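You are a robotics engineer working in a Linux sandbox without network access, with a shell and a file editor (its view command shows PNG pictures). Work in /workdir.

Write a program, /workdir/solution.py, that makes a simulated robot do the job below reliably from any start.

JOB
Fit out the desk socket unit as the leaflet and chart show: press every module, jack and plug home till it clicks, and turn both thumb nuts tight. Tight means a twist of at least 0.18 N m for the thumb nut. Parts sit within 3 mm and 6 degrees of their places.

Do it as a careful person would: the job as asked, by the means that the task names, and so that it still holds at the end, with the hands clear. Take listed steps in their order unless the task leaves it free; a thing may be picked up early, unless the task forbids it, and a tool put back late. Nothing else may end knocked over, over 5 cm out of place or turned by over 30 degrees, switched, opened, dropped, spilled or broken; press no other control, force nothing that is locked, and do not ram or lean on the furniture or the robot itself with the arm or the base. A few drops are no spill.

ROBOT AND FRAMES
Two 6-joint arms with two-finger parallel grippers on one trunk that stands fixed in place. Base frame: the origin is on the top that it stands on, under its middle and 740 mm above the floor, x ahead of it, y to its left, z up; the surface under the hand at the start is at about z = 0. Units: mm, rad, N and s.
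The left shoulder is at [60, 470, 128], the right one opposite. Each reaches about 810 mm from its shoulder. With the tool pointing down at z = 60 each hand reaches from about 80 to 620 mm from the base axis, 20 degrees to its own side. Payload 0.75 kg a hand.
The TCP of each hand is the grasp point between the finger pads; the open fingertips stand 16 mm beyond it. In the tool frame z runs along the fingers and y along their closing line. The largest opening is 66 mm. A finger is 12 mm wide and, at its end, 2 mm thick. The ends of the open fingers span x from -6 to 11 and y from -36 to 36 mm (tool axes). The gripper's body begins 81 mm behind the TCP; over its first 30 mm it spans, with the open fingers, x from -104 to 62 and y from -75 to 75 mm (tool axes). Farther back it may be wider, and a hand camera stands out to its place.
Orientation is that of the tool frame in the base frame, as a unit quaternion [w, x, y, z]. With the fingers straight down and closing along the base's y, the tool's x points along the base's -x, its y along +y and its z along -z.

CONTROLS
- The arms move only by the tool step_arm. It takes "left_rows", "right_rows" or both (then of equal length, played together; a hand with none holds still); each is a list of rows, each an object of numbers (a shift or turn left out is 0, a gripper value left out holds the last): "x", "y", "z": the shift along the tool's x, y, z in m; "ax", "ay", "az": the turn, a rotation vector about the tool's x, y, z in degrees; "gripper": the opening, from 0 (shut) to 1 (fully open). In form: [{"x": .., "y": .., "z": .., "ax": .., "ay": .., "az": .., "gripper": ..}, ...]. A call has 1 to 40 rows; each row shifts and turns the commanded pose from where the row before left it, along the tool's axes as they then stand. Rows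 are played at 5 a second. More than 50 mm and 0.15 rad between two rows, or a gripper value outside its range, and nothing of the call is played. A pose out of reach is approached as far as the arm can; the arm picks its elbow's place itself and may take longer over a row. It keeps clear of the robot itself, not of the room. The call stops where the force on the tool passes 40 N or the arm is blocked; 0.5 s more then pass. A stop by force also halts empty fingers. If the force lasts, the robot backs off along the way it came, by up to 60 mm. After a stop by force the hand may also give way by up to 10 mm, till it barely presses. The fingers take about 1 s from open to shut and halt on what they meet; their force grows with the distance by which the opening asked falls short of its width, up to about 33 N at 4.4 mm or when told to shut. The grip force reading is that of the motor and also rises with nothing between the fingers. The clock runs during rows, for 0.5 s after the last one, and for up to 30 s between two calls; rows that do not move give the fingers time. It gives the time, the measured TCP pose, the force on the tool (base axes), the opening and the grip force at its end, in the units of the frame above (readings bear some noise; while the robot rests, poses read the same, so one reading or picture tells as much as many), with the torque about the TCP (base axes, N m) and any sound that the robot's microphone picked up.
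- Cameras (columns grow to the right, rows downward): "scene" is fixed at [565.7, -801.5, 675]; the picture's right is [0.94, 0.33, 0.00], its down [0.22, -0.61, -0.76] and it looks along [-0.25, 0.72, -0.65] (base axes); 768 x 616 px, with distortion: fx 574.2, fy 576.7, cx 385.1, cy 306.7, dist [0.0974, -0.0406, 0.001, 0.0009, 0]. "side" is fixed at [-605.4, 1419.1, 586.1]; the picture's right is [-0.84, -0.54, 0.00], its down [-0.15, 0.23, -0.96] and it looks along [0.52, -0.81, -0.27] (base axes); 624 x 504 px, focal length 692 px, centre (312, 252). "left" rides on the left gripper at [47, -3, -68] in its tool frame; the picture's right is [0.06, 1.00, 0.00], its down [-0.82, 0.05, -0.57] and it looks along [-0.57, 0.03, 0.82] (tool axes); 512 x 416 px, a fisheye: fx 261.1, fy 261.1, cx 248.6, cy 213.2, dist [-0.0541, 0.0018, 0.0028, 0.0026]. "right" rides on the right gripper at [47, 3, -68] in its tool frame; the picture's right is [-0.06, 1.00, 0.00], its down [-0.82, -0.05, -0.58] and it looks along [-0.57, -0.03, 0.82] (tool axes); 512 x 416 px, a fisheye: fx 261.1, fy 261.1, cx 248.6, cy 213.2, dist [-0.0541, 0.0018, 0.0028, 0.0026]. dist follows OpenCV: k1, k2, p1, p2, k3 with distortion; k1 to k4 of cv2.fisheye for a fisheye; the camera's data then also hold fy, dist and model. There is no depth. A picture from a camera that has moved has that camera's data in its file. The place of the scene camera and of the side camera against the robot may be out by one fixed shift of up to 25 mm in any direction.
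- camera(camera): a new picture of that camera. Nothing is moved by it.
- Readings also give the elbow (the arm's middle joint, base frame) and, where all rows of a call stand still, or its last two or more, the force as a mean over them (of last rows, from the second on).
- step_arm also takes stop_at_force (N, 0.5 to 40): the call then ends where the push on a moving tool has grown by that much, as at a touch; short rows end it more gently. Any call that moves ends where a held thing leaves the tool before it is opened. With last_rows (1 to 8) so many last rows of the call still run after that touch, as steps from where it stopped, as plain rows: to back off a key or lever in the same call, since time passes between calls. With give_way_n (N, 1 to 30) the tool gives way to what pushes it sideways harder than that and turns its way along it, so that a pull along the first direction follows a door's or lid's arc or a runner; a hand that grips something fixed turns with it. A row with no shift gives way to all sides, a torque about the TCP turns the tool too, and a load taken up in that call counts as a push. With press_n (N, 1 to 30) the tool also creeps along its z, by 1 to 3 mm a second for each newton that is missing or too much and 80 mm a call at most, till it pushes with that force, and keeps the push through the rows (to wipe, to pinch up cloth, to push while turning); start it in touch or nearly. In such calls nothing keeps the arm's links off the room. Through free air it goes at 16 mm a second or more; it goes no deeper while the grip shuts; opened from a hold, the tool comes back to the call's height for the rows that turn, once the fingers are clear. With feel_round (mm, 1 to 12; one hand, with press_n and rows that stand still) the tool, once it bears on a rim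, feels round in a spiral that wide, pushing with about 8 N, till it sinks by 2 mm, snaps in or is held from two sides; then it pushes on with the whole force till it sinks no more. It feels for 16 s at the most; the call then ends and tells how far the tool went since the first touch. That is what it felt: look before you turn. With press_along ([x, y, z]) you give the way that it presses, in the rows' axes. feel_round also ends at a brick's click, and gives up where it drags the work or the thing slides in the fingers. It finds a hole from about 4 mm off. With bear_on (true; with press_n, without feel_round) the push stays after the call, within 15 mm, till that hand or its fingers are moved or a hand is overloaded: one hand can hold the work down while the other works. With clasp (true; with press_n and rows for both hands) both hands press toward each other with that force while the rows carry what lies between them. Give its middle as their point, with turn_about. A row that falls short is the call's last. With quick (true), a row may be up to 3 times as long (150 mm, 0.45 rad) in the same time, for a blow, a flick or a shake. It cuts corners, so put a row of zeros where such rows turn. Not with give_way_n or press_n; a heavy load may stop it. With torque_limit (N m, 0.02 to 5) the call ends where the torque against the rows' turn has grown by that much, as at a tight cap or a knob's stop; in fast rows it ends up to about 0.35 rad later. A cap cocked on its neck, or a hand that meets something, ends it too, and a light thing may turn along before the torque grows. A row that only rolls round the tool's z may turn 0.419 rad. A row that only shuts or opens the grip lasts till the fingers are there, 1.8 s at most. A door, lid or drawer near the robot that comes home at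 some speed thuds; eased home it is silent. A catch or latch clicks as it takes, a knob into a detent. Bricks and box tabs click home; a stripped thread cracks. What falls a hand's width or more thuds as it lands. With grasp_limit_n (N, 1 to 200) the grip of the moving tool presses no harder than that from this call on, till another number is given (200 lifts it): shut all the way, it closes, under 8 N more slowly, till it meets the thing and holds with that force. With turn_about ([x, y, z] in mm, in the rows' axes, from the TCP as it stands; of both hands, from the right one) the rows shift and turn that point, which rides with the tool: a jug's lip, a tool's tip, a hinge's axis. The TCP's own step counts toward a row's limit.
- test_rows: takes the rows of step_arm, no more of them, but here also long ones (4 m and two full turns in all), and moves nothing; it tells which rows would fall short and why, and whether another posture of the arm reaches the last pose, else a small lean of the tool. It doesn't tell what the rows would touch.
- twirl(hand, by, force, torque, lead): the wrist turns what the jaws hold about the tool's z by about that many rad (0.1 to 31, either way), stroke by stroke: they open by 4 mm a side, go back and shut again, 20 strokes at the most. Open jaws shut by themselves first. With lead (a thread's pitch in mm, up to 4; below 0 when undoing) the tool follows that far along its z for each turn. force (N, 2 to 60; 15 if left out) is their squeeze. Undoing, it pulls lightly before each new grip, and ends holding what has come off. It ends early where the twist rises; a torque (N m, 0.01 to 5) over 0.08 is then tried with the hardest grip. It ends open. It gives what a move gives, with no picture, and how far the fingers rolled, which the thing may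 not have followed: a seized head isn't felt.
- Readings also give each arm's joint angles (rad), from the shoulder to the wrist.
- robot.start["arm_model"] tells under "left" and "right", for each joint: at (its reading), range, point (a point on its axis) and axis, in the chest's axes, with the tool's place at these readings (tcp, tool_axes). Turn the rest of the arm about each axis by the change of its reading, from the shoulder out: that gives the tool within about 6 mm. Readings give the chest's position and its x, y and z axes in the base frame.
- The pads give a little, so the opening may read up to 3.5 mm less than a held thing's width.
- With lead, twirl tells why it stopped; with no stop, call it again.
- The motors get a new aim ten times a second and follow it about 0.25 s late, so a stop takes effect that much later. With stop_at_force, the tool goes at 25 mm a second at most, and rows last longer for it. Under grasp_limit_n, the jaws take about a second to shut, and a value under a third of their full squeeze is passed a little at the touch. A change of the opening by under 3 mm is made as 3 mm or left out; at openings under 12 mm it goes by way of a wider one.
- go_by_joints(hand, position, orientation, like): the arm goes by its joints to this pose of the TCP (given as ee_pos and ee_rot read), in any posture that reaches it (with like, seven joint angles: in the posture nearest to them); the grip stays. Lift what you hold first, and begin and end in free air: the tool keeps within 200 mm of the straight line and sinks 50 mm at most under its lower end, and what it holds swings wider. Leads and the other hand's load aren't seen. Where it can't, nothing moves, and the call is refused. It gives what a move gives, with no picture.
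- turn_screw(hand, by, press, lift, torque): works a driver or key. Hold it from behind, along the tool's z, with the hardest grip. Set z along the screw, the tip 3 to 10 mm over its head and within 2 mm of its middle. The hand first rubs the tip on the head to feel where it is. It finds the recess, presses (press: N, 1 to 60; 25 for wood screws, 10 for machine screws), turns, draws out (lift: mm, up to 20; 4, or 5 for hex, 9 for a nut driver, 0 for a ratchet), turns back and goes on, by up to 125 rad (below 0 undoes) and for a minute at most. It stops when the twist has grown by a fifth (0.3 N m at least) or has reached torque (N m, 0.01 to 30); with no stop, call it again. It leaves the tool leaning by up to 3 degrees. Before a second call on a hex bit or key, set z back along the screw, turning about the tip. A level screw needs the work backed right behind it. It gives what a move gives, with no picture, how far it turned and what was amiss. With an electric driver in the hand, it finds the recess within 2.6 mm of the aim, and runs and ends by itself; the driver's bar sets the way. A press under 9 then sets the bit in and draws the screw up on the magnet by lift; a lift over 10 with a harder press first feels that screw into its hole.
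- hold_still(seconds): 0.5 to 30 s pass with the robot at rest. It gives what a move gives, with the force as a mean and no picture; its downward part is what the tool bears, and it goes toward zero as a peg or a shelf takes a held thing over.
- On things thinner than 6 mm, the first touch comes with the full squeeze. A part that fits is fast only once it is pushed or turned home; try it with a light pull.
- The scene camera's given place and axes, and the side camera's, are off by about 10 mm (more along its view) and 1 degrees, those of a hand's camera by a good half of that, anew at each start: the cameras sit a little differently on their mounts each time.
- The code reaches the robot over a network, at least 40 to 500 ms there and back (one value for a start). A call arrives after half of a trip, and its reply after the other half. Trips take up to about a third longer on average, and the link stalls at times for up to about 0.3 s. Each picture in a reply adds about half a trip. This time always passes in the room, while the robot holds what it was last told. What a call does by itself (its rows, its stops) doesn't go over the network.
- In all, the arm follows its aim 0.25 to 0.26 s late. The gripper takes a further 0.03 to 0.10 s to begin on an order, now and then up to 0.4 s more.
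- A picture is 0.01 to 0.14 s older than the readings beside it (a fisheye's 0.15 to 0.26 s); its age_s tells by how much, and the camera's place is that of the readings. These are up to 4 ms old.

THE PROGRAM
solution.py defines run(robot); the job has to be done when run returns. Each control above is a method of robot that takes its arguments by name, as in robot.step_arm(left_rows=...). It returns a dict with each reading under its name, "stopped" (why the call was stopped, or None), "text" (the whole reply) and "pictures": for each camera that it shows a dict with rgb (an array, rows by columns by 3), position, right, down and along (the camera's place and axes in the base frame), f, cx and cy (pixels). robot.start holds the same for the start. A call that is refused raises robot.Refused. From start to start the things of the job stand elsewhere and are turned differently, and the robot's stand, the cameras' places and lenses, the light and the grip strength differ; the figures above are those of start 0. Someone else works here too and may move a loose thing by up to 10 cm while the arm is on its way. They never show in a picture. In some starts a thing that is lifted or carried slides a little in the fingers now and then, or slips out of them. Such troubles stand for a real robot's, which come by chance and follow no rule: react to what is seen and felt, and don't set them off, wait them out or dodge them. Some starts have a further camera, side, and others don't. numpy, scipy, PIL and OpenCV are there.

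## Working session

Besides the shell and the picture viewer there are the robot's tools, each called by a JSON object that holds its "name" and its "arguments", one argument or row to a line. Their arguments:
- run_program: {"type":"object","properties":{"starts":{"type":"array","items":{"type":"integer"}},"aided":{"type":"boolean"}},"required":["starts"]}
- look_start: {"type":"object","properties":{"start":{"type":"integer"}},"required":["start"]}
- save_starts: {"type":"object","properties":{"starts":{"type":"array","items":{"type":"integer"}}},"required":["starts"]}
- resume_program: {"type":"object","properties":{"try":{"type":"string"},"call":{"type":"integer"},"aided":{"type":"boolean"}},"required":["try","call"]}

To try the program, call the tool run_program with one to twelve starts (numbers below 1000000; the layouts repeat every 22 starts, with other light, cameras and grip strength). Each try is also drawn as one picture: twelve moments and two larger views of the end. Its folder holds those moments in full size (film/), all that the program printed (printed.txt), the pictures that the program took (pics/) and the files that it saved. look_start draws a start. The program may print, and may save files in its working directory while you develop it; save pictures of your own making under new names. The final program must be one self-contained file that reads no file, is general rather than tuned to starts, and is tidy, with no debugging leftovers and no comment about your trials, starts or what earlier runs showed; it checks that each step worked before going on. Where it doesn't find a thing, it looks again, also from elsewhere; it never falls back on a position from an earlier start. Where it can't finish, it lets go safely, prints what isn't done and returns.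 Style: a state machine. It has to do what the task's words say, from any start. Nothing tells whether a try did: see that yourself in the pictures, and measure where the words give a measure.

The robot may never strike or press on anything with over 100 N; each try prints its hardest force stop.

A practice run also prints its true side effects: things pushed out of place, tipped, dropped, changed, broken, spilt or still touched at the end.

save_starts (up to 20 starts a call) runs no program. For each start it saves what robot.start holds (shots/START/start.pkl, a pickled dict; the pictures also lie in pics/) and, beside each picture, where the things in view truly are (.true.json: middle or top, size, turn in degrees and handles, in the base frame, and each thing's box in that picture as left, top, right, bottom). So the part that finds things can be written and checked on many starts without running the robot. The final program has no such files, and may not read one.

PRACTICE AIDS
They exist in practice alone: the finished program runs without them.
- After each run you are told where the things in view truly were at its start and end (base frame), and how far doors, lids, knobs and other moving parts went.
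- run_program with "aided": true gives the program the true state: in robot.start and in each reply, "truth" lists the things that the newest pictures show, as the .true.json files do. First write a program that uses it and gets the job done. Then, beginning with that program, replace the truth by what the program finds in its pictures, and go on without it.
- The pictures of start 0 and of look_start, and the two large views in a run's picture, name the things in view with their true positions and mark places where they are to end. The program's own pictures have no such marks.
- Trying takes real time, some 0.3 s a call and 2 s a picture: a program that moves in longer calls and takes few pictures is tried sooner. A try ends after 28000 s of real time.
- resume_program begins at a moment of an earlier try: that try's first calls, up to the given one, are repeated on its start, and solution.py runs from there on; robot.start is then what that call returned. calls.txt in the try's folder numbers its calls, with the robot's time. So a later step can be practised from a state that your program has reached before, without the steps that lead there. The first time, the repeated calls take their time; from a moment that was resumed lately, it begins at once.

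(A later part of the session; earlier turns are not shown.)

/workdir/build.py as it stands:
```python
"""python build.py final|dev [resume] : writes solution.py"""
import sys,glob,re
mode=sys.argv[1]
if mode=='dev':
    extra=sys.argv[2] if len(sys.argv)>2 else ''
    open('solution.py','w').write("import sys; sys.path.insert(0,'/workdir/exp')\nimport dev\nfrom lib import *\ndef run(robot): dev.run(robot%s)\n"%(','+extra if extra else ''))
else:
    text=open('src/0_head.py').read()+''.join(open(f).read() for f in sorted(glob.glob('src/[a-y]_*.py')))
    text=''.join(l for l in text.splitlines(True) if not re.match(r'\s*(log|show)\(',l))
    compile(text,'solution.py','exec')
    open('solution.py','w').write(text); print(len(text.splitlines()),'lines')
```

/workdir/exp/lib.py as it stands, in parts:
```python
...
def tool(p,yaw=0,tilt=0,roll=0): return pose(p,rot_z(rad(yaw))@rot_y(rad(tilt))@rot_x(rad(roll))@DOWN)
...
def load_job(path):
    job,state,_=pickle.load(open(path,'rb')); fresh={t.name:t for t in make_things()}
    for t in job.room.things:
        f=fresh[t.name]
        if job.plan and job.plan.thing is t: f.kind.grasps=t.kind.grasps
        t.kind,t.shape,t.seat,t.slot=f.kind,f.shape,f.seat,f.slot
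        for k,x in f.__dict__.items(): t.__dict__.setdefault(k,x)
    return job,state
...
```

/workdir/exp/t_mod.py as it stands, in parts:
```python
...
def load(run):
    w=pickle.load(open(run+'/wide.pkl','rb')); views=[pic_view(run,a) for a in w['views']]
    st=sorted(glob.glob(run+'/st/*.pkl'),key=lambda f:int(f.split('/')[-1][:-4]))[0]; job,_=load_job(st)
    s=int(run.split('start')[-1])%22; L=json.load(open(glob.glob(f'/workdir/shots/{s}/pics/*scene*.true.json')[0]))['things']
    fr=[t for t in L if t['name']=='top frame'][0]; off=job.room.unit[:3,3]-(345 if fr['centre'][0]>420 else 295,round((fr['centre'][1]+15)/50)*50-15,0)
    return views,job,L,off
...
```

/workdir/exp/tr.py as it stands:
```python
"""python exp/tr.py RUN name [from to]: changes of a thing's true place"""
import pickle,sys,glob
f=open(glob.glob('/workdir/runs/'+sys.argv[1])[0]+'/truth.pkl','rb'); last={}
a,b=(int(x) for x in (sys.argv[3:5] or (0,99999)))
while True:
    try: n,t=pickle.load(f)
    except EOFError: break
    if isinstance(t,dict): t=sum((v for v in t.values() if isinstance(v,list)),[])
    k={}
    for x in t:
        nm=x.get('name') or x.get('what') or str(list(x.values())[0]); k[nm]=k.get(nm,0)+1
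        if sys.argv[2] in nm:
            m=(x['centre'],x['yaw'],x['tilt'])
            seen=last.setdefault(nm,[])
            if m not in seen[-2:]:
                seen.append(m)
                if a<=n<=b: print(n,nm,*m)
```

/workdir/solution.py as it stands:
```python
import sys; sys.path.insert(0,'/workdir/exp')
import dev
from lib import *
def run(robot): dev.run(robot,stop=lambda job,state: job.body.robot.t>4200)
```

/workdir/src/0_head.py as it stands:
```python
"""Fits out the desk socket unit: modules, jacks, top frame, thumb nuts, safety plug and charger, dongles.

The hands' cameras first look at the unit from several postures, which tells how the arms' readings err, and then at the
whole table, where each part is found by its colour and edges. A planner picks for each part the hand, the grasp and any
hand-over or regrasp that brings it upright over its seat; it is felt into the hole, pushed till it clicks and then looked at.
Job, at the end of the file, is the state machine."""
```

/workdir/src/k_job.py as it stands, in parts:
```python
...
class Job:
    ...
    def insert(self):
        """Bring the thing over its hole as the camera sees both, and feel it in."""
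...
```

```bash
cd /workdir; cat src/k_job.py
```

```text
# ---------------------------------------------------------------- the job

State = enum.Enum("State", "SURVEY CHOOSE SEEK DRAG APPROACH TAKE CHECK_HOLD DECIDE HAND_OVER SET_DOWN INSERT INSPECT PRESS GAUGE "
                           "TIGHTEN TAKE_FRAME SET_FRAME INSPECT_FRAME RECOVER FINISH END")
MOST_EFFORTS, MOST_TROUBLES = 30, 80
AWKWARD = 13
TIGHTENING, NUT_OPENING = (0.28, 0.28, 0.25, 0.25, 0.21, 0.21), 33.0
PRESSES = (10, 18, 26, 32, 32)
OFFSETS = ((0.6, 0), (0, 0), (2, 0), (0.6, 1.5), (0.6, -1.5), (-1.5, 0))


class Job:
    """The state machine. Each state is the method of its name, and returns the next state."""

    def __init__(self, robot):
        self.room = Room(make_things())
        self.body = Scout(robot, self.room)
        self.arms = list(self.body.arms.values())
        self.thing, self.plan, self.arm, self.detail, self.attempt = None, None, None, None, None
        self.reached, self.failed, self.troubles = None, None, 0

    def run(self, state=State.SURVEY):
        while state is not State.END:
            log(state.name, self.thing and self.thing.name, job=self, state=state)
            self.attempt = None if state is not State.RECOVER else self.attempt
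            try:
                state = getattr(self, state.name.lower())()
            except Trouble as trouble:
                log("TROUBLE", trouble)
                self.troubles, self.failed = self.troubles + 1, state
                state = State.END if state is State.FINISH else State.RECOVER if self.troubles < MOST_TROUBLES else State.FINISH
            self.listen()
        undone = [thing.name for thing in self.room.things if not thing.home]
        print("Not done: " + ", ".join(undone) if undone else "Every part has clicked home and both thumb nuts are tight.")

    def listen(self):
        """Note what has clicked in and what has popped out. Returns whether the thing in hand is clicked in."""
        sounds, self.body.sounds = self.body.sounds, []
        for sound in sounds:
            fast = [t for t in self.room.things if t.clicked]
            if sound != "pop" and self.thing:
                self.thing.clicked = True
            elif fast:
                loosened = self.thing if self.thing in fast else min(fast, key=lambda t: min(norm(t.middle - a.tool[:3, 3]) for a in self.arms))
                loosened.clicked, loosened.home = False, False
        return bool(self.thing and self.thing.clicked)

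    def survey(self):
        room = self.room
        views = self.body.survey()
        frame, loose = next(t for t in room.things if t.kind is FRAME), [t for t in room.things if t.kind is not FRAME]
        find_frame(views, frame, room, (STAND_TOP,), 15, 4)
        find_boards(views, room)
        find_things(views, loose, room, True)
        room.unexplored = []
        log("unit", room.unit[:3, 3], [(t.name, round(t.merit, 2)) for t in room.things if t.merit < SURE])
        self.body.seek([t for t in loose if t.merit < SURE], None, views)
        for thing in loose:
            thing.searches = int(thing.pose is None)
        left, right = (t for t in loose if t.kind is NUT)
        if left.pose is not None and right.pose is not None and left.pose[1, 3] < right.pose[1, 3]:
            left.pose, right.pose = right.pose, left.pose
        return State.CHOOSE

    def in_the_way(self, thing, margin):
        """The loose things that are on a thing's way into its seat, or that lie on the frame."""
        seat = self.room.seats(thing)[0]
        poses = lifted(seat, np.arange(2, thing.kind.depth + 25, 8)[:, None])
        if thing.kind is FRAME:
            poses = np.concatenate([poses, lifted(thing.pose, np.array([[8], [20]]))])
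        hulls = shape_hulls(thing.shape, pose())
        return [t for t in self.room.placed([thing]) if not (t.home or t.entered or t.kind is FRAME)
                and clearance(hulls, poses, Blocks([(t.shape.boxes, t.pose, 0)]), margin + 1).min() < margin]

    def start_on(self, thing, aside):
        """Plan for a thing. Returns the state that begins with it, or None if there is no way."""
        if thing.efforts >= MOST_EFFORTS:
            return None
        self.thing, thing.efforts = thing, thing.efforts + 1
        self.plan = Plan(self.body, thing, aside)
        cost = self.plan.pick(self.arms).cost
        if cost > AWKWARD and not thing.entered and thing.pose[2, 2] < 0.9:
            self.detail = self.plan.drag(self.arms)
            log("  drag %.1f for %.1f" % (self.detail.cost, cost))
            if self.detail.cost < cost:
                return State.DRAG
        return State.APPROACH if np.isfinite(cost) else None

    def set_aside(self, things):
        return next(filter(None, (self.start_on(thing, True) for thing in dict.fromkeys(things))), None)

    def choose(self):
        """Take the leaflet's steps in their order; first find what is lost, and clear away what is in the way."""
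        todo = [t for t in self.room.things if not t.home]
        stage = min((t.stage for t in todo), default=math.inf)
        self.thing = next((t for t in todo if t.pose is None and t.searches < (3 if t.stage == stage else 1)), None)
        if self.thing:
            return State.SEEK
        due = [t for t in todo if t.stage == stage and t.pose is not None and t.efforts < MOST_EFFORTS]
        due.sort(key=lambda t: (not t.entered, t.efforts // 8, round(t.shape.hi[2]), abs(t.middle[1])))
        early = [t for t in todo if t.entered and t.host and not t.clicked and (not t.host.entered or t.stage > FRAME_STEP >= stage)]
        blockers = {t: [] if t.entered else self.in_the_way(t, -1) for t in due}
        if state := self.set_aside(sum(blockers.values(), early)):
            return state
        for thing in (t for t in due if not blockers[t]):
            if thing.kind is FRAME or thing.entered:
                self.thing, thing.efforts = thing, thing.efforts + 1
                doubtful = thing.host and thing.host.twofold and not thing.clicked and (thing.on_trial or thing.presses)
                special = {FRAME: State.INSPECT_FRAME if thing.entered else State.TAKE_FRAME, NUT: State.TIGHTEN}
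                return special.get(thing.kind, State.GAUGE if doubtful else State.PRESS)
            if state := self.start_on(thing, False):
                return state
        for thing in due:
            near = [t for t in self.room.placed([thing]) if not (t.home or t.entered or t.kind is FRAME)
                    and norm(t.middle - thing.middle) < t.shape.radius + thing.shape.radius + 25]
            if state := self.set_aside(near + self.in_the_way(thing, 25)):
                return state
        for thing in due:
            thing.efforts += 6
            thing.lose(thing.middle)
        return State.CHOOSE if due else State.FINISH

    def seek(self):
        thing = self.thing
        thing.searches += 1
        if thing.twofold:
            thing.proven, thing.turns = False, 2
        if thing.kind is FRAME:
            self.body.seek_frame(thing)
        else:
            self.body.seek([t for t in self.room.things if t.pose is None and t.colour == thing.colour], thing.last_seen)
        if thing.pose is not None:
            thing.searches = 0
        return State.CHOOSE

    def drag(self):
        """Drag a thing that lies too near a wall with the shut fingertips."""
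        body, thing, (_, arm, tool, goal) = self.body, self.thing, self.detail
        self.arm, self.attempt, planned = arm, (arm.hand, thing.pose @ tool), thing.pose
        body.park(body.other(arm))
        body.travel(arm, lifted(thing.pose @ tool, 48), 50)
        error = body.sight_lying(body.look(arm), thing, 7.5)
        if thing.shape.apart(thing.pose, planned) < SLID:
            body.grip({arm: 0})
            start, end = error @ thing.pose @ tool, error @ goal @ tool
            body.slide(arm, lifted(start, 12))
            sink, way = body.touch(arm, start) - apply(start, TIP)[2] - 2.5, unit((end - arm.tool)[:3, 3] * (1, 1, 0))
            here, aim = lifted(arm.tool, -2.5), lifted(end, sink)
            for _ in range(7):
                body.play({arm: arm.commands(arm.line(here, aim, 1.5))[:-1]})
                miss = (end - arm.tool)[:3, 3] * (1, 1, 0) + 0.5 * way
                log("  dragged", (arm.tool - end)[:3, 3], arm.force)
                if norm(miss) < 0.8:
                    break
                here, aim = aim, shifted(aim, np.clip(miss, -2.5, 2.5))
            body.relax(arm)
            thing.pose = goal
            body.withdraw(arm, 48, EZ)
        return State.CHOOSE

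    def stand_off(self, arms):
        """Go near the best grasp, and return it."""
        pick = self.plan.pick(arms)
        if not np.isfinite(pick.cost):
            raise Trouble("no way to take it")
        self.arm, self.thing.pose, self.attempt = pick.arm, pick.pose, (pick.arm.hand, pick.pose @ pick.tool)
        goal = lifted(backed(pick.pose @ pick.tool, 25), 28)
        log("  pick %.1f" % pick.cost, self.arm.hand, "site", self.plan.grasps.points[pick.number][2], self.plan.grasps.widths[pick.number], "open", pick.opening, "tilt %.0f" % angle_to(goal[:3, 2], -EZ), "skew %.0f" % angle_to(pick.tool[:3, 1], self.plan.grasps.tools[pick.number, :3, 1]), self.thing.middle)
        if np.abs(difference(goal, self.arm.tool) / (12, 12, 12, 0.2, 0.2, 0.2)).max() > 1 or abs(pick.opening - self.arm.width) > 2:
            self.body.park(self.body.other(self.arm))
            self.body.travel(self.arm, goal, pick.opening)
        return pick

    def approach(self):
        self.detail = self.stand_off(self.arms).cost
        self.body.sight_lying(self.body.look(self.arm), self.thing, 7.5)
        return State.TAKE

    def close_on(self, arm, number, T, opening):
        """Shut the fingers on the thing at T, which they square and centre, or else open them again."""
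        grasps, thing = self.plan.grasps, self.thing
        self.body.grip({arm: 0})
        log("  shut", arm.width, grasps.widths[number], arm.force)
        if abs(arm.width + 0.7 - grasps.widths[number]) > 2.6:
            if thing.pose is not None:
                thing.empty_places += [thing.middle] * (arm.width < EMPTY)
                thing.lose(thing.middle)
            self.body.grip({arm: opening})
            raise Trouble("the fingers did not shut on it as they should")
        T = inv(self.reached) @ T
        point, closing = apply(T, grasps.points[number]), T[:3, :3] @ grasps.tools[number, :3, 1]
        arm.hold(thing, pose(point * (1, 0, 1), exp_rot(np.cross(closing, EY))) @ pose(-point) @ T, grasps.widths[number])

    def reach(self, arm, goal, most=6):
        self.body.slide(arm, goal, 5)
        miss = norm(apply(arm.tool, TIP) - apply(goal, TIP))
        log("  reached", apply(inv(goal), arm.tool[:3, 3]), arm.force)
        if miss > most:
            raise Trouble("the fingers were held up")
        if miss > 1.6:
            self.body.slide(arm, goal, 3)
            log("  reached", apply(inv(goal), arm.tool[:3, 3]), arm.force)
        self.reached = arm.tool

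    def take(self):
        body, thing = self.body, self.thing
        if self.plan.pick([self.arm]).cost > self.detail + 3:
            return State.CHOOSE
        pick, arm = self.stand_off([self.arm]), self.arm
        body.slide(arm, backed(thing.pose @ pick.tool, 18), 10)
        error = body.sight_lying(body.look(arm), thing, 3)
        wedged = clearance(gripper_hulls(arm.width), (thing.pose @ pick.tool)[None], self.plan.blocks, 1)[0] < -0.5
        self.reach(arm, error @ thing.pose @ pick.tool, 14 if wedged else 6)
        if wedged:
            body.grip({arm: 0}, 7)
            body.relax(arm)
            self.reached = arm.tool
        self.close_on(arm, pick.number, error @ thing.pose, pick.opening)
        where, thing.pose = thing.middle, None
        body.withdraw(arm, 60, EZ)
        self.listen()
        thing.lose(where)
        return State.DECIDE if body.sight_load(arm, body.look(arm)) else State.CHECK_HOLD

    def check_hold(self):
        """Let the other hand see from the side how the thing sits in the fingers."""
        body, holder = self.body, self.arm
        viewer, holder.leeway = body.other(holder), max(holder.leeway, holder.doubt + 0.03)
        stance = inv(holder.grasp) @ pose(PAD, rot_x(rad(-90 * SIDE[holder.hand]))) @ pose((0, 0, -45 - holder.held_width / 2))
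        place = meeting(body, holder, stance, OPENING)
        body.park(viewer)
        body.travel(holder, place @ inv(holder.grasp))
        body.travel(viewer, holder.tool @ holder.grasp @ stance, OPENING)
        body.sight_load_sidelong(holder, body.look(viewer))
        body.park(viewer)
        return State.DECIDE

    def decide(self):
        self.thing.efforts += 1
        cost, state, self.detail = self.plan.next_move(self.arm)
        if not self.plan.aside and (self.thing.efforts > MOST_EFFORTS or not np.isfinite(cost)):
            self.plan = Plan(self.body, self.thing, True)
            cost, state, self.detail = self.plan.next_move(self.arm)
        log("  next %.1f" % cost, self.arm.hand, "tilt %.0f" % angle_to(inv(self.arm.grasp)[:3, 2], -EZ))
        if np.isfinite(cost) and self.thing.efforts < MOST_EFFORTS + 5:
            return state
        self.put_off([self.arm])
        return State.CHOOSE

    def put_off(self, arms):
        """Lower what the hands hold till it bears, and let go."""
        for _ in range(3):
            heights = [arm.tool[2, 3] for arm in arms]
            self.body.play({arm: [arm.command] * 25 for arm in arms}, press_n=4, press_along=(-arms[0].tool[2, :3]).tolist())
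            if max(height - arm.tool[2, 3] for height, arm in zip(heights, arms)) < 40:
                break
        for arm in arms:
            arm.load.lose(apply(arm.tool, TIP))
        self.let_go({arm: arm.width + 12 for arm in arms})

    def let_go(self, openings, distance=22, rise=30):
        for arm in openings:
            arm.load = None
        self.body.grip(openings)
        for arm in openings:
            self.body.withdraw(arm, distance)
            if rise:
                self.body.withdraw(arm, rise, EZ)

    def hand_over(self):
        body, thing, giver, number = self.body, self.thing, self.arm, self.detail
        taker, grasp = body.other(giver), self.plan.grasps.tools[number]
        opening, self.attempt = self.plan.grasps.widths[number] + 2 * PASS_SLACK, ("pass", grasp)
        place = meeting(body, giver, grasp, opening)
        log("  meet", place[:3, 3], "site", self.plan.grasps.points[number][2], self.plan.grasps.widths[number], "V %.0f" % angle_to(grasp[:3, 2], inv(giver.grasp)[:3, 2]))
        body.park(taker)
        body.travel(giver, place @ inv(giver.grasp))
        if not body.sight_load(giver, body.look(giver)):
            return State.CHECK_HOLD
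        T, views = giver.tool @ giver.grasp, []
        body.travel(taker, backed(T @ grasp, 62), opening)
        views.append(body.look(taker))
        body.slide(taker, backed(T @ grasp, 22), 10)
< truncated lines 286-376 >
...array([inward, np.cross(EZ, inward)])
            body.hover(arm, shifted(found, EZ * (depth + 2.5) + offset) @ inv(arm.grasp), arm.grasp[:3, 3], 0.9)
            log("  over", (arm.tool @ arm.grasp - found)[:3, 3] - EZ * depth, inward)
            self.feel(arm, 6 if gentle else 8)
            log("  felt", (arm.tool @ arm.grasp - found)[:3, 3], arm.force)
            if not (gentle or self.listen()) and (arm.tool @ arm.grasp - found)[2, 3] < depth - 1.5:
                self.feel(arm, 20)
                log("  felt", (arm.tool @ arm.grasp - found)[:3, 3], arm.force)
            if self.is_in(arm, seat):
                self.let_go({arm: opening}, 30, 25 * self.plan.aside)
                return State.CHOOSE if self.plan.aside else State.INSPECT
            thing.misses, height = thing.misses + 1, (arm.tool @ arm.grasp - found)[2, 3]
            body.withdraw(arm, max(20, depth + 22 - height), EZ)
            if arm.doubt > arm.leeway or height > depth + 3:
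                break
        raise Trouble("it does not go in")

    def inspect(self):
        """A part is home when it has clicked and is seen to sit low."""
        thing = self.thing
        seat = self.room.seat_near(thing, thing.pose)
        view = self.body.look(self.arm)
        merit, _ = self.body.sight_seated(view, thing)
        if crosswise(view, thing, thing.pose):
            thing.pose, thing.turns, thing.entered = thing.pose @ QUARTER_TURN, 2, False
        elif self.listen() and ((thing.pose - seat)[2, 3] < 1.8 or thing.presses > 0):
            thing.pose, thing.home = seat, True
            if thing.host:
                thing.host.proven = True
        elif merit < 0.56 and not thing.clicked:
            thing.lose(seat[:3, 3])
        elif thing.presses > 2:
            thing.entered = False
        self.body.withdraw(self.arm, 25, EZ)
        return State.CHOOSE

    def come_over(self, point, width, turns):
        """Bring the best placed hand, upright, over a point of the thing in its seat. Returns its pose there, as it sees it."""
        body, thing, options = self.body, self.thing, []
        tools = np.array([tool_at(apply(thing.pose, point), self.room.unit[:3, :3] @ rot_z(rad(turn)) @ EY, -EZ) for turn in turns])
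        gaps = clearance(gripper_hulls(width), tools, self.room.blocks([thing]), 8)
        for arm in self.arms:
            q = arm.geometry.rough_joints(tools)
            costs = strain(q) + strain(arm.geometry.rough_joints(lifted(tools, 30))) + crowding(gaps) + 0.1 * np.nan_to_num(np.abs(q - arm.q)).sum(1)
            options.append((costs.min(), arm, tools[costs.argmin()]))
        cost, self.arm, goal = min(options, key=lambda option: option[0])
        if not np.isfinite(cost):
            raise Trouble("no hand gets there")
        body.park(body.other(self.arm))
        body.travel(self.arm, lifted(goal, 30), width)
        merit, error = body.sight_seated(body.look(self.arm), thing)
        if merit < 0.56 and not thing.clicked:
            thing.lose(thing.middle)
            raise Trouble("it is not in its seat")
        return error @ tool_at(apply(thing.pose, point), goal[:3, 1], -EZ)

    def press(self):
        """Press a part home with the fingertips."""
        thing = self.thing
        thing.presses += 1
        top = EZ * (42 if thing.kind is MODULE else thing.shape.hi[2])
        goal = self.come_over(top, thing.kind.straddle, (0, 180) if thing.kind.straddle else (0, 90, 180, 270))
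        self.body.slide(self.arm, lifted(goal, 1), 5)
        clicked, thing.clicked = thing.clicked, False
        self.push(self.arm, apply(goal, TIP), PRESSES[:2] if clicked else PRESSES)
        thing.clicked = self.listen() or clicked
        self.body.withdraw(self.arm, 30)
        self.body.grip({self.arm: 50})
        return State.INSPECT

    def gauge(self):
        """Feel how high a part stands in a twofold module. In its own hole it rests on the catch, or else clicks when pressed;
        if it does neither, the module has to be turned round."""
        body, thing, host = self.body, self.thing, self.thing.host
        thing.presses += 1
        goal, arm = self.come_over(EZ * thing.shape.hi[2], MODULE.straddle, (0, 180)), self.arm
        goal, rise = lifted(goal, (self.room.seat_near(thing, thing.pose) - thing.pose)[2, 3]), thing.shape.hi[2] - thing.kind.depth
        face = body.touch(arm, lifted(goal, -rise))
        body.slide(arm, lifted(goal, 12))
        body.grip({arm: thing.kind.straddle})
        goal = lifted(goal, face + rise - apply(goal, TIP)[2])
        low, high = thing.kind.catch
        body.slide(arm, goal, 3)
        for forces in ((7,), PRESSES)[not thing.on_trial:]:
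            self.push(arm, apply(goal, TIP), forces)
            proud = body.touch(arm, goal) - face - rise
            log("  proud %.2f" % proud)
            if low < proud < high or self.listen():
                break
        host.proven = self.listen() or -1.5 < proud < high
        if -1.5 < proud < low and not thing.clicked:
            host.pose, host.turns, host.entered, host.home = self.room.seats(host)[0] @ HALF_TURN, 1, False, False
        body.withdraw(arm, 30)
        body.grip({arm: 50})
        return State.INSPECT

    def stroke(self, arm, goal, squeeze, angle, step, torque):
        """Take the nut anew and turn it on by an angle. Returns whether the twist rose to a torque (N m) on the way."""
        body, end = self.body, 2.8 * SIDE[arm.hand]
        body.grip({arm: NUT_OPENING})
        if abs(arm.q[5] + end) < angle + 0.05:
            body.roll(arm, SIDE[arm.hand] * (arm.q[5] - end), 0.41)
        goal = min(goal @ pose(R=rot_z(circle_steps(0.5))), key=lambda T: norm(T - arm.tool))
        if norm((goal - arm.tool)[:3, 3]) > 1.5:
            body.hover(arm, goal, np.zeros(3), 1.5)
        body.grip({arm: 0}, squeeze)
        log("  stroke", arm.width, arm.squeeze, (arm.tool - goal)[:3, 3], "%.2f" % arm.q[5], "%.2f" % arm.torque[2])
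        if abs(arm.width - 24.3) > 2.5:
            raise Trouble("the nut is not between the fingers")
        stopped = not body.roll(arm, angle, step, torque_limit=torque)
        log("  turned", arm.width, arm.squeeze, (arm.tool - goal)[:3, 3], "%.2f" % arm.q[5], "%.2f" % arm.torque[2], arm.force)
        return stopped

    def tighten(self):
        """Run a thumb nut down with a light grip, then turn it with a firm one. It is home when the twist has risen and it sits low.

        One that goes on turning freely is taken off again; if it has dropped down the stud, it is upside down."""
        body, nut, stops = self.body, self.thing, 0
        seat, nut.presses = lifted(self.room.seats(nut)[0], -NUT_TRAVEL), nut.presses + 1
        goal = self.come_over(EZ * (5.5 + (seat - nut.pose)[2, 3]), NUT_OPENING + 4, range(0, 360, 30)) @ pose((TIP[0], 0, 0))
        arm = self.arm
        self.reach(arm, goal)
        any(self.stroke(arm, goal, 18, 5.5, 0.4, 0.1) for _ in range(10))
        for torque in TIGHTENING:
            if stops < 2:
                stops += self.stroke(arm, goal, 200, 1.2, 0.04, torque)
        body.grip({arm: NUT_OPENING + 4})
        body.withdraw(arm, 30, EZ)
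        body.sight_seated(body.look(arm), nut)
        low = (nut.pose - seat)[2, 3] < 3
        if stops == 2 and low:
            nut.pose, nut.home = seat, True
        elif stops == 0 and nut.presses > 1:
            nut.pose, nut.entered = nut.pose @ (pose(EZ * 15.3, OVERTURNED) if low else pose()), False
        return State.CHOOSE

    def frame_grasp(self, arm, poses):
        """The best way for a hand to hold its end of the frame in some poses."""
        side, frame, ends = SIDE[arm.hand], self.thing, np.array([165, 175, 155, 185, 145, 135, 125])
        tools = np.array([tool_at(np.array([0, side * y, 3.0]), side * EX, -EZ) for y in ends])
        costs = access(arm, np.array(poses)[:, None] @ tools, FRAME_WIDTH, self.room.blocks([frame]), 45, frame.mishaps)[0]
        return tools[np.argmin(np.minimum(costs, 50).sum(0) + np.abs(ends - 165) / 40)]

    def take_frame(self):
        """Take the frame by both ends, or again by the one that has slipped while the other hand holds on."""
        body, frame, grasps = self.body, self.thing, {}
        for arm in self.holders():
            view = body.look(arm)
            frame.pose = body.sight_frame(view, frame, view.tool @ arm.grasp, inv(arm.grasp)[:3, 3], 3, 14).T
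            arm.grasp = inv(view.tool) @ frame.pose
        frame.pose = max(frame.pose, frame.pose @ HALF_TURN, key=lambda T: T[1, 1])
        for arm in (arm for arm in self.arms if not arm.load):
            tool, sighted = self.frame_grasp(arm, (frame.pose, self.room.seats(frame)[0])), frame.pose
            self.attempt = arm.hand, frame.pose @ tool
            body.travel(arm, lifted(frame.pose @ tool, 42), OPENING)
            for reach, height in ((7, 18), (2, 13)):
                fit = body.sight_frame(body.look(arm), frame, sighted, tool[:3, 3], reach)
                if fit.score < 0.4:
                    frame.lose(frame.middle)
                    raise Trouble("the frame is no longer there")
                sighted = fit.T
                body.hover(arm, lifted(sighted @ tool, height), TIP, 1.3)
            self.reach(arm, sighted @ tool)
            grasps[arm] = inv(arm.tool) @ sighted
        body.grip({arm: 0 for arm in grasps})
        self.detail = frame.pose
        frame.lose(frame.middle)
        if any(abs(arm.width + 0.5 - FRAME_WIDTH) > 2.5 for arm in grasps):
            body.grip({arm: OPENING for arm in grasps})
            raise Trouble("the fingers did not shut on the frame")
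        for arm, grasp in grasps.items():
            arm.hold(frame, grasp, arm.width)
        return State.SET_FRAME

    def set_frame(self):
        """Carry the frame over the studs, and feel each end onto its own; if that fails, put it back on its stand."""
        body, frame, start, seat = self.body, self.thing, self.detail, self.room.seats(self.thing)[0]
        holes, studs = {arm: EY * STUD_Y * SIDE[arm.hand] for arm in self.arms}, {}
        top = max([STUD_TOP + 4] + [apply(t.pose, t.shape.corners)[:, 2].max() for t in self.room.placed() if t.entered])
        held, over = {arm: inv(start) @ arm.tool for arm in self.arms}, lifted(seat, top + 10 - HOUSING_TOP)

        def carry(*stops):
            for A, B in zip(stops, stops[1:]):
                body.follow({arm: [arm.joints(nudged(A, difference(B, A) * k / 10) @ held[arm]) for k in range(1, 11)] for arm in self.arms})

        def above(T):
            return nudged(over, difference(T, over) * (1, 1, 0, 0, 0, 1))

        def gap(arm):
            return apply(arm.tool @ arm.grasp, holes[arm]) - studs[arm]

        carry(start, above(start), over)
        for _ in range(3):
            for arm in self.arms:
                view = body.look(arm)
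                arm.grasp = inv(view.tool) @ body.sight_frame(view, frame, view.tool @ arm.grasp, holes[arm], 3).T
                studs[arm] = apply(body.sight_place(view, holes[arm] + EZ * 50, [(frame.shape, view.tool @ arm.grasp)]) @ seat, holes[arm])
                log("  gap", gap(arm))
            body.follow({arm: [arm.joints(shifted(arm.tool, (EZ * (FRAME.depth + 2) - gap(arm)) * k / 4)) for k in range(1, 5)] for arm in self.arms})
            for arm in self.arms * 3:
                if gap(arm)[2] > 1.0:
                    self.feel(arm, 8)
                    log("  felt", *[gap(a) for a in self.arms])
            if max(gap(arm)[2] for arm in self.arms) < 8:
                body.play({arm: [arm.command] * 10 for arm in self.arms}, press_n=10)
                log("  pressed", *[gap(a) for a in self.arms])
                frame.pose, frame.entered = seat, True
                break
            body.follow({arm: [arm.joints(lifted(arm.tool, (FRAME.depth + 12 - gap(arm)[2]) * k / 8)) for k in range(1, 9)] for arm in self.arms})
        else:
            stand = self.room.unit @ pose((FRAME_X, 0, STAND_TOP))
            carry(over, above(stand), stand)
            frame.pose = stand
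        self.let_go({arm: OPENING for arm in self.arms}, 35, 0)
        return State.CHOOSE

    def inspect_frame(self):
        """The frame is home when both its ends are seen to lie on the housing."""
        body, frame, seat, heights = self.body, self.thing, self.room.seats(self.thing)[0], []
        for arm in self.arms:
            hole = EY * STUD_Y * SIDE[arm.hand]
            body.travel(arm, lifted(seat @ self.frame_grasp(arm, [seat]), 38), OPENING)
            view = body.look(arm)
            body.sight_place(view, hole + EZ * 50, [])
            fit = best_fit([view], frame.shape, lifted(seat, np.array([[0], [3], [7]])), firm((0.5, 0.5, 2), 0.7, lever=hole), self.room.shapes([frame]))
            heights.append((apply(fit.T, hole) - apply(seat, hole))[2] if fit.score > 0.35 else np.inf)
            show(view, "seated", frame, fit.T, hole)
            body.withdraw(arm, 25, EZ)
        log("  frame heights", heights)
        frame.pose, frame.entered, frame.home = seat, max(heights) < 2.5, max(heights) < 2.5
        return State.CHOOSE

    def holders(self):
        return [arm for arm in self.arms if arm.load]

    def recover(self):
        """Back off, and see what the hands still hold."""
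        body = self.body
        body.call("hold_still", seconds=1.0)
        if self.thing and self.attempt:
            self.thing.mishaps.append(self.attempt)
        dropped = [arm for arm in self.holders() if arm.width < EMPTY]
        for arm in dropped:
            arm.load.lose(apply(arm.tool, TIP))
            arm.load = None
        if self.holders() and self.thing.kind is FRAME and not dropped:
            self.put_off(self.holders())
        elif len(self.holders()) > 1:
            self.let_go({body.other(self.arm): body.other(self.arm).width + 2 * PASS_SLACK}, 0, 0)
        for arm in self.arms:
            if not arm.load and (arm.tool[2, 3] < 120 or norm((arm.tool - body.other(arm).tool)[:3, 3]) < 80):
                body.withdraw(arm, 55)
        if not self.holders():
            return State.SURVEY if self.room.unexplored else State.CHOOSE
        if self.thing.kind is FRAME:
            return State.TAKE_FRAME
        self.arm = self.holders()[0]
        if self.listen() and self.thing.kind is not NUT:
            self.thing.pose = self.room.seat_near(self.thing, self.arm.tool @ self.arm.grasp)
            self.thing.entered = True
            self.let_go({self.arm: self.arm.width + 9}, 30, 0)
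            return State.INSPECT
        if self.arm.tool[2, 3] < 140:
            body.withdraw(self.arm, 35, EZ)
        return State.DECIDE if self.failed is State.CHECK_HOLD else State.CHECK_HOLD

    def finish(self):
        if self.holders():
            self.put_off(self.holders())
        for arm in self.arms:
            self.body.park(arm)
        return State.END


def run(robot):
    Job(robot).run()
```

```bash
cd /workdir; python build.py dev "'035_start54/st/724.pkl'"; cat solution.py; cat exp/dev.py | head -90; ls runs/035_start54/st | sort -n | awk '$1+0>700 && $1+0<760' | tr '\n' ' '; W=150 ./lg 035_start54 715 760 | head -40
```

```text
import sys; sys.path.insert(0,'/workdir/exp')
import dev
from lib import *
def run(robot): dev.run(robot,'035_start54/st/724.pkl')
"""dev wrapper: logs, state pickles, resume"""
import sys; sys.path.insert(0,'/workdir/exp')
import lib
from lib import *
import traceback, copy, json
class Proxy:
    def __init__(s,robot,n=0): s.r=robot; s.n=n; s.t=robot.start['t']; s.start=robot.start; s.Refused=robot.Refused; s.picn={}; s.truths=open('truth.pkl','wb')
    def __getattr__(s,name):
        f=getattr(s.r,name)
        def g(**k):
            s.n+=1; r=f(**k); s.t=r.get('t',s.t) or s.t
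            if r.get('truth'): pickle.dump((s.n,r['truth']),s.truths); s.truths.flush()
            if name!='camera':
                e=extra(r['text']).replace('; the commanded pose is now the measured one','')
                if e: lib.log('    TEXT',e[:300])
            return r
        return g
def fmt(a):
    if isinstance(a,np.ndarray): return '['+' '.join('%.1f'%x for x in a.ravel())+']'
    if isinstance(a,float): return '%.1f'%a
    if isinstance(a,(list,tuple)): return '('+', '.join(x if isinstance(x,str) else '%.2f'%x if isinstance(x,float) else fmt(x) for x in a)+')'
    return str(a)
def run(robot,resume=None,patch=None,stop=None,hook=None):
    out=open('log.txt','w'); shows=open('shows.pkl','wb'); os.makedirs('st',exist_ok=True)
    P=Proxy(robot,int(resume.split('/')[-1].split('.')[0]) if resume else 0)
    moves=open('moves.pkl','wb'); play0=lib.Body.play
    def play(s,commands,widths=None,**o):
        pre={a.hand:dict(q0=a.q,c0=a.command,bias=a.bias.copy(),cmds=np.array(c)) for a,c in commands.items()}
        try: return play0(s,commands,widths,**o)
        finally:
            for a in commands: pickle.dump(dict(pre[a.hand],hand=a.hand,n=P.n,q1=a.q,o=o,stopped=s.stopped,force=a.force),moves)
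            moves.flush()
    lib.Body.play=play
    def log(*a,job=None,state=None,arm=None,way=None,slow=None):
        if way is not None: pickle.dump(dict(hand=arm.hand,n=P.n,way=np.array(way),slow=slow),moves)
        print('%d %.0f %.0f'%(P.n,P.t,time.process_time()),*map(fmt,a),file=out,flush=True)
        if job is not None and state.name in('CHOOSE','DECIDE','RECOVER'):
            r,job.body.robot=job.body.robot,None
            try: pickle.dump((job,state.name,{k:getattr(lib,k).grasps for k in KINDS}),open('st/%d.pkl'%P.n,'wb'))
            finally: job.body.robot=r
        if job is not None and hook: hook(job,state)
        if job is not None and stop and stop(job,state): raise KeyboardInterrupt
    def show(view,tag,thing,T,at=None):
        pickle.dump(dict(n=view.call,tag=tag,name=thing.name,T=T,at=at,view={k:x for k,x in view.__dict__.items() if k not in('tone','free','unmasked','maps')}),shows); shows.flush()
    lib.log,lib.show=log,show
    look0=lib.Body.look
    def look(s,arm):
        v=look0(s,arm); v.call=P.n; P.first=v.first=getattr(P,'__dict__').get('first',v.number-1); return v
    lib.Body.look=look
    reg0=lib.Scout.registered; regs=open('views.pkl','wb')
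    def registered(s,view):
        v=reg0(s,view); pickle.dump({k:x for k,x in v.__dict__.items() if k not in('tone','free','unmasked','maps')},regs); regs.flush(); return v
    lib.Scout.registered=registered
    seek0=lib.Scout.seek
    def seek(s,things,around,views=()):
        if views: pickle.dump(dict(views=[({k:x for k,x in v.__dict__.items() if k not in('tone','free','unmasked','maps')}) for v in views],unit=s.room.unit),open('wide.pkl','wb'))
        return seek0(s,things,around,views)
    lib.Scout.seek=seek
    try:
        if resume:
            job,state=load_job('/workdir/runs/'+resume); job.body.robot=P
            if patch: patch(job)
            job.run(State[state])
        else: Job(P).run()
    except KeyboardInterrupt: print('stopped by dev')
    except Exception: log(traceback.format_exc()); print(traceback.format_exc()[-600:])
    log('END')
703.pkl 724.pkl 731.pkl 741.pkl 747.pkl 749.pkl 755.pkl 757.pkl 716   frame 0.64 -162.5 [0.4 -0.2 -0.1 -0.1 0.0 -0.1]
720   SET_FRAME top frame
722   TEXT the held thing left the tool
724   TROUBLE a thing left the fingers
724   RECOVER top frame
731   SEEK top frame
741   TAKE_FRAME top frame
743   frame 0.87 162.5 [4.5 5.9 0.3 -0.1 -0.0 -0.3]
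746   TEXT the force on the tool passed its limit at 42 N (the readings are from after the stop)
747   TROUBLE a move was cut short: the force on the tool passed its limit at 42 N (the readings are from after the stop); the commanded pose is now t
747   RECOVER top frame
749   TAKE_FRAME top frame
751   frame 0.86 162.5 [4.7 5.0 0.0 -0.0 -0.0 -0.3]
754   TEXT the force on the tool passed its limit at 45 N (the readings are from after the stop)
755   TROUBLE a move was cut short: the force on the tool passed its limit at 45 N (the readings are from after the stop); the commanded pose is now t
755   RECOVER top frame
757   TAKE_FRAME top frame
759   frame 0.86 162.5 [4.7 5.0 0.2 -0.1 -0.0 -0.3]
```

{"name": "resume_program", "arguments": {
  "try": "035_start54",
  "call": 724,
  "aided": true
}}

```text
start 54: the program ran to its end; ended at 1779 s after 40 calls; force stops 0; side effects: none; picture: runs/036_start54/film.png
truly, at the start (base frame, mm): top frame middle [395.0, -65.0, 17.0], turned -90.0 degrees; switch module middle [62.0, -233.0, 24.0], turned 56.0 degrees; socket module middle [408.0, 209.0, 21.0], turned 161.0 degrees; socket module middle [347.0, -420.0, 21.0], turned -12.0 degrees; charging module middle [307.0, 323.0, 21.0], turned 120.0 degrees; jack carrier middle [257.0, -449.0, 21.0], turned -79.0 degrees; jack carrier middle [188.0, 330.0, 21.0], turned 130.0 degrees; blank module middle [18.0, 114.0, 21.0], turned -28.0 degrees; network jack middle [287.0, 218.0, 9.0], turned 86.0 degrees; video jack middle [231.0, 90.0, 9.0], turned -86.0 degrees; network jack middle [230.0, 37.0, 9.0], turned -86.0 degrees; audio jack middle [239.0, -44.0, 9.0], turned 158.0 degrees; memory stick middle [185.0, -45.0, 40.0], turned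 -90.0 degrees; receiver dongle middle [452.0, -221.0, 4.0], turned -121.0 degrees; video dongle middle [185.0, -145.0, 50.0], turned -90.0 degrees; phone charger middle [371.0, -339.0, 12.0], turned -90.0 degrees
truly, at the end (base frame, mm): top frame middle [341.0, -66.0, 29.0], turned -92.0 degrees; switch module middle [295.0, 79.0, 32.0], turned -90.0 degrees; socket module middle [295.0, 31.0, 29.0], turned 90.0 degrees; socket module middle [295.0, -17.0, 29.0], turned 90.0 degrees; charging module middle [295.0, -65.0, 29.0], turned -90.0 degrees; jack carrier middle [295.0, -113.0, 29.0], turned -90.0 degrees; jack carrier middle [295.0, -161.0, 29.0], turned -90.0 degrees; blank module middle [295.0, -209.0, 29.0], turned 90.0 degrees; network jack middle [307.0, -161.0, 47.0], turned 90.0 degrees; video jack middle [307.0, -113.0, 47.0], turned -90.0 degrees; network jack middle [284.0, -161.0, 47.0], turned -89.0 degrees; audio jack middle [284.0, -113.0, 47.0], turned -90.0 degrees; memory stick middle [185.0, -46.0, 40.0], turned -91.0 degrees; receiver dongle middle [452.0, -221.0, 4.0], turned -121.0 degrees; video dongle middle [185.0, -145.0, 50.0], turned -90.0 degrees; phone charger middle [371.0, -339.0, 12.0], turned -90.0 degrees
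Not done: top frame, left thumb nut, right thumb nut, safety plug, charger, receiver, memory stick, video dongle
```

```bash
cd /workdir; W=200 ./lg 036_start54 0 2000 | head -70; ls runs/036_start54 runs/036_start54/pics | head -40
```

```text
724   RECOVER top frame
733   SEEK top frame
743   frame 0.65/45/12/-23 0.42/759/31/-9 0.42/758/31/-9
743   SEEK top frame
753   frame 0.44/78/12/-17 0.40/1131/15/1 0.43/847/32/-10 0.44/765/32/-12
753   SEEK top frame
763   frame 0.41/842/32/-8 0.43/843/31/-10 0.42/835/32/-10
763   FINISH None
764   END
runs/036_start54:
calls.txt
film
film.png
log.txt
moves.pkl
pics
printed.txt
shows.pkl
solution.py
st
truth.pkl
views.pkl

runs/036_start54/pics:
794_left.json
794_left.png
796_left.json
796_left.png
800_right.json
800_right.png
802_right.json
802_right.png
805_left.json
805_left.png
807_left.json
807_left.png
810_right.json
810_right.png
812_right.json
812_right.png
815_left.json
815_left.png
817_left.json
817_left.png
820_right.json
820_right.png
822_right.json
822_right.png
```

```bash
cd /workdir; sed -n 700,736p runs/036_start54/calls.txt | cut -c1-160; python exp/tr.py 036_start54 frame | head; python -c "
import sys; sys.path.insert(0,'exp')
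from lib import *
job,state=load_job('/workdir/runs/035_start54/st/724.pkl')
for a in job.arms: print(a.hand,a.width,a.load and a.load.name,a.tool[:3,3].round(0))
"
```

```text
700 1585.7 s step_arm
701 1585.8 s camera
702 1588.2 s step_arm
703 1592.3 s step_arm
704 1592.5 s camera
705 1593.6 s go_by_joints
706 1596.5 s step_arm
707 1596.6 s camera
708 1598.3 s step_arm
709 1599.6 s step_arm
710 1601.5 s step_arm
711 1605.9 s step_arm
712 1606.1 s camera
713 1607.1 s go_by_joints
714 1610.0 s step_arm
715 1610.2 s camera
716 1611.8 s step_arm
717 1613.5 s step_arm
718 1614.8 s step_arm
719 1616.5 s step_arm
720 1619.2 s step_arm
721 1622.3 s step_arm
722 1623.2 s go_by_joints
723 1624.1 s go_by_joints
724 1625.8 s hold_still
725 1627.8 s hold_still
726 1633.5 s step_arm
727 1634.4 s go_by_joints
728 1635.3 s go_by_joints
729 1637.0 s step_arm
730 1639.1 s step_arm
731 1641.4 s step_arm
732 1643.5 s step_arm
733 1645.9 s step_arm
734 1649.8 s step_arm
735 1653.3 s step_arm
736 1653.5 s camera
725 top frame [297.0, -65.0, 79.0] -90.0 1
726 top frame [299.0, -65.0, 67.0] -90.0 0
729 top frame [341.0, -66.0, 29.0] -92.0 91
730 top frame [341.0, -66.0, 29.0] -92.0 90
left 0.0 top frame [293.  97.  93.]
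right 57.8 top frame [ 295. -226.   94.]
```

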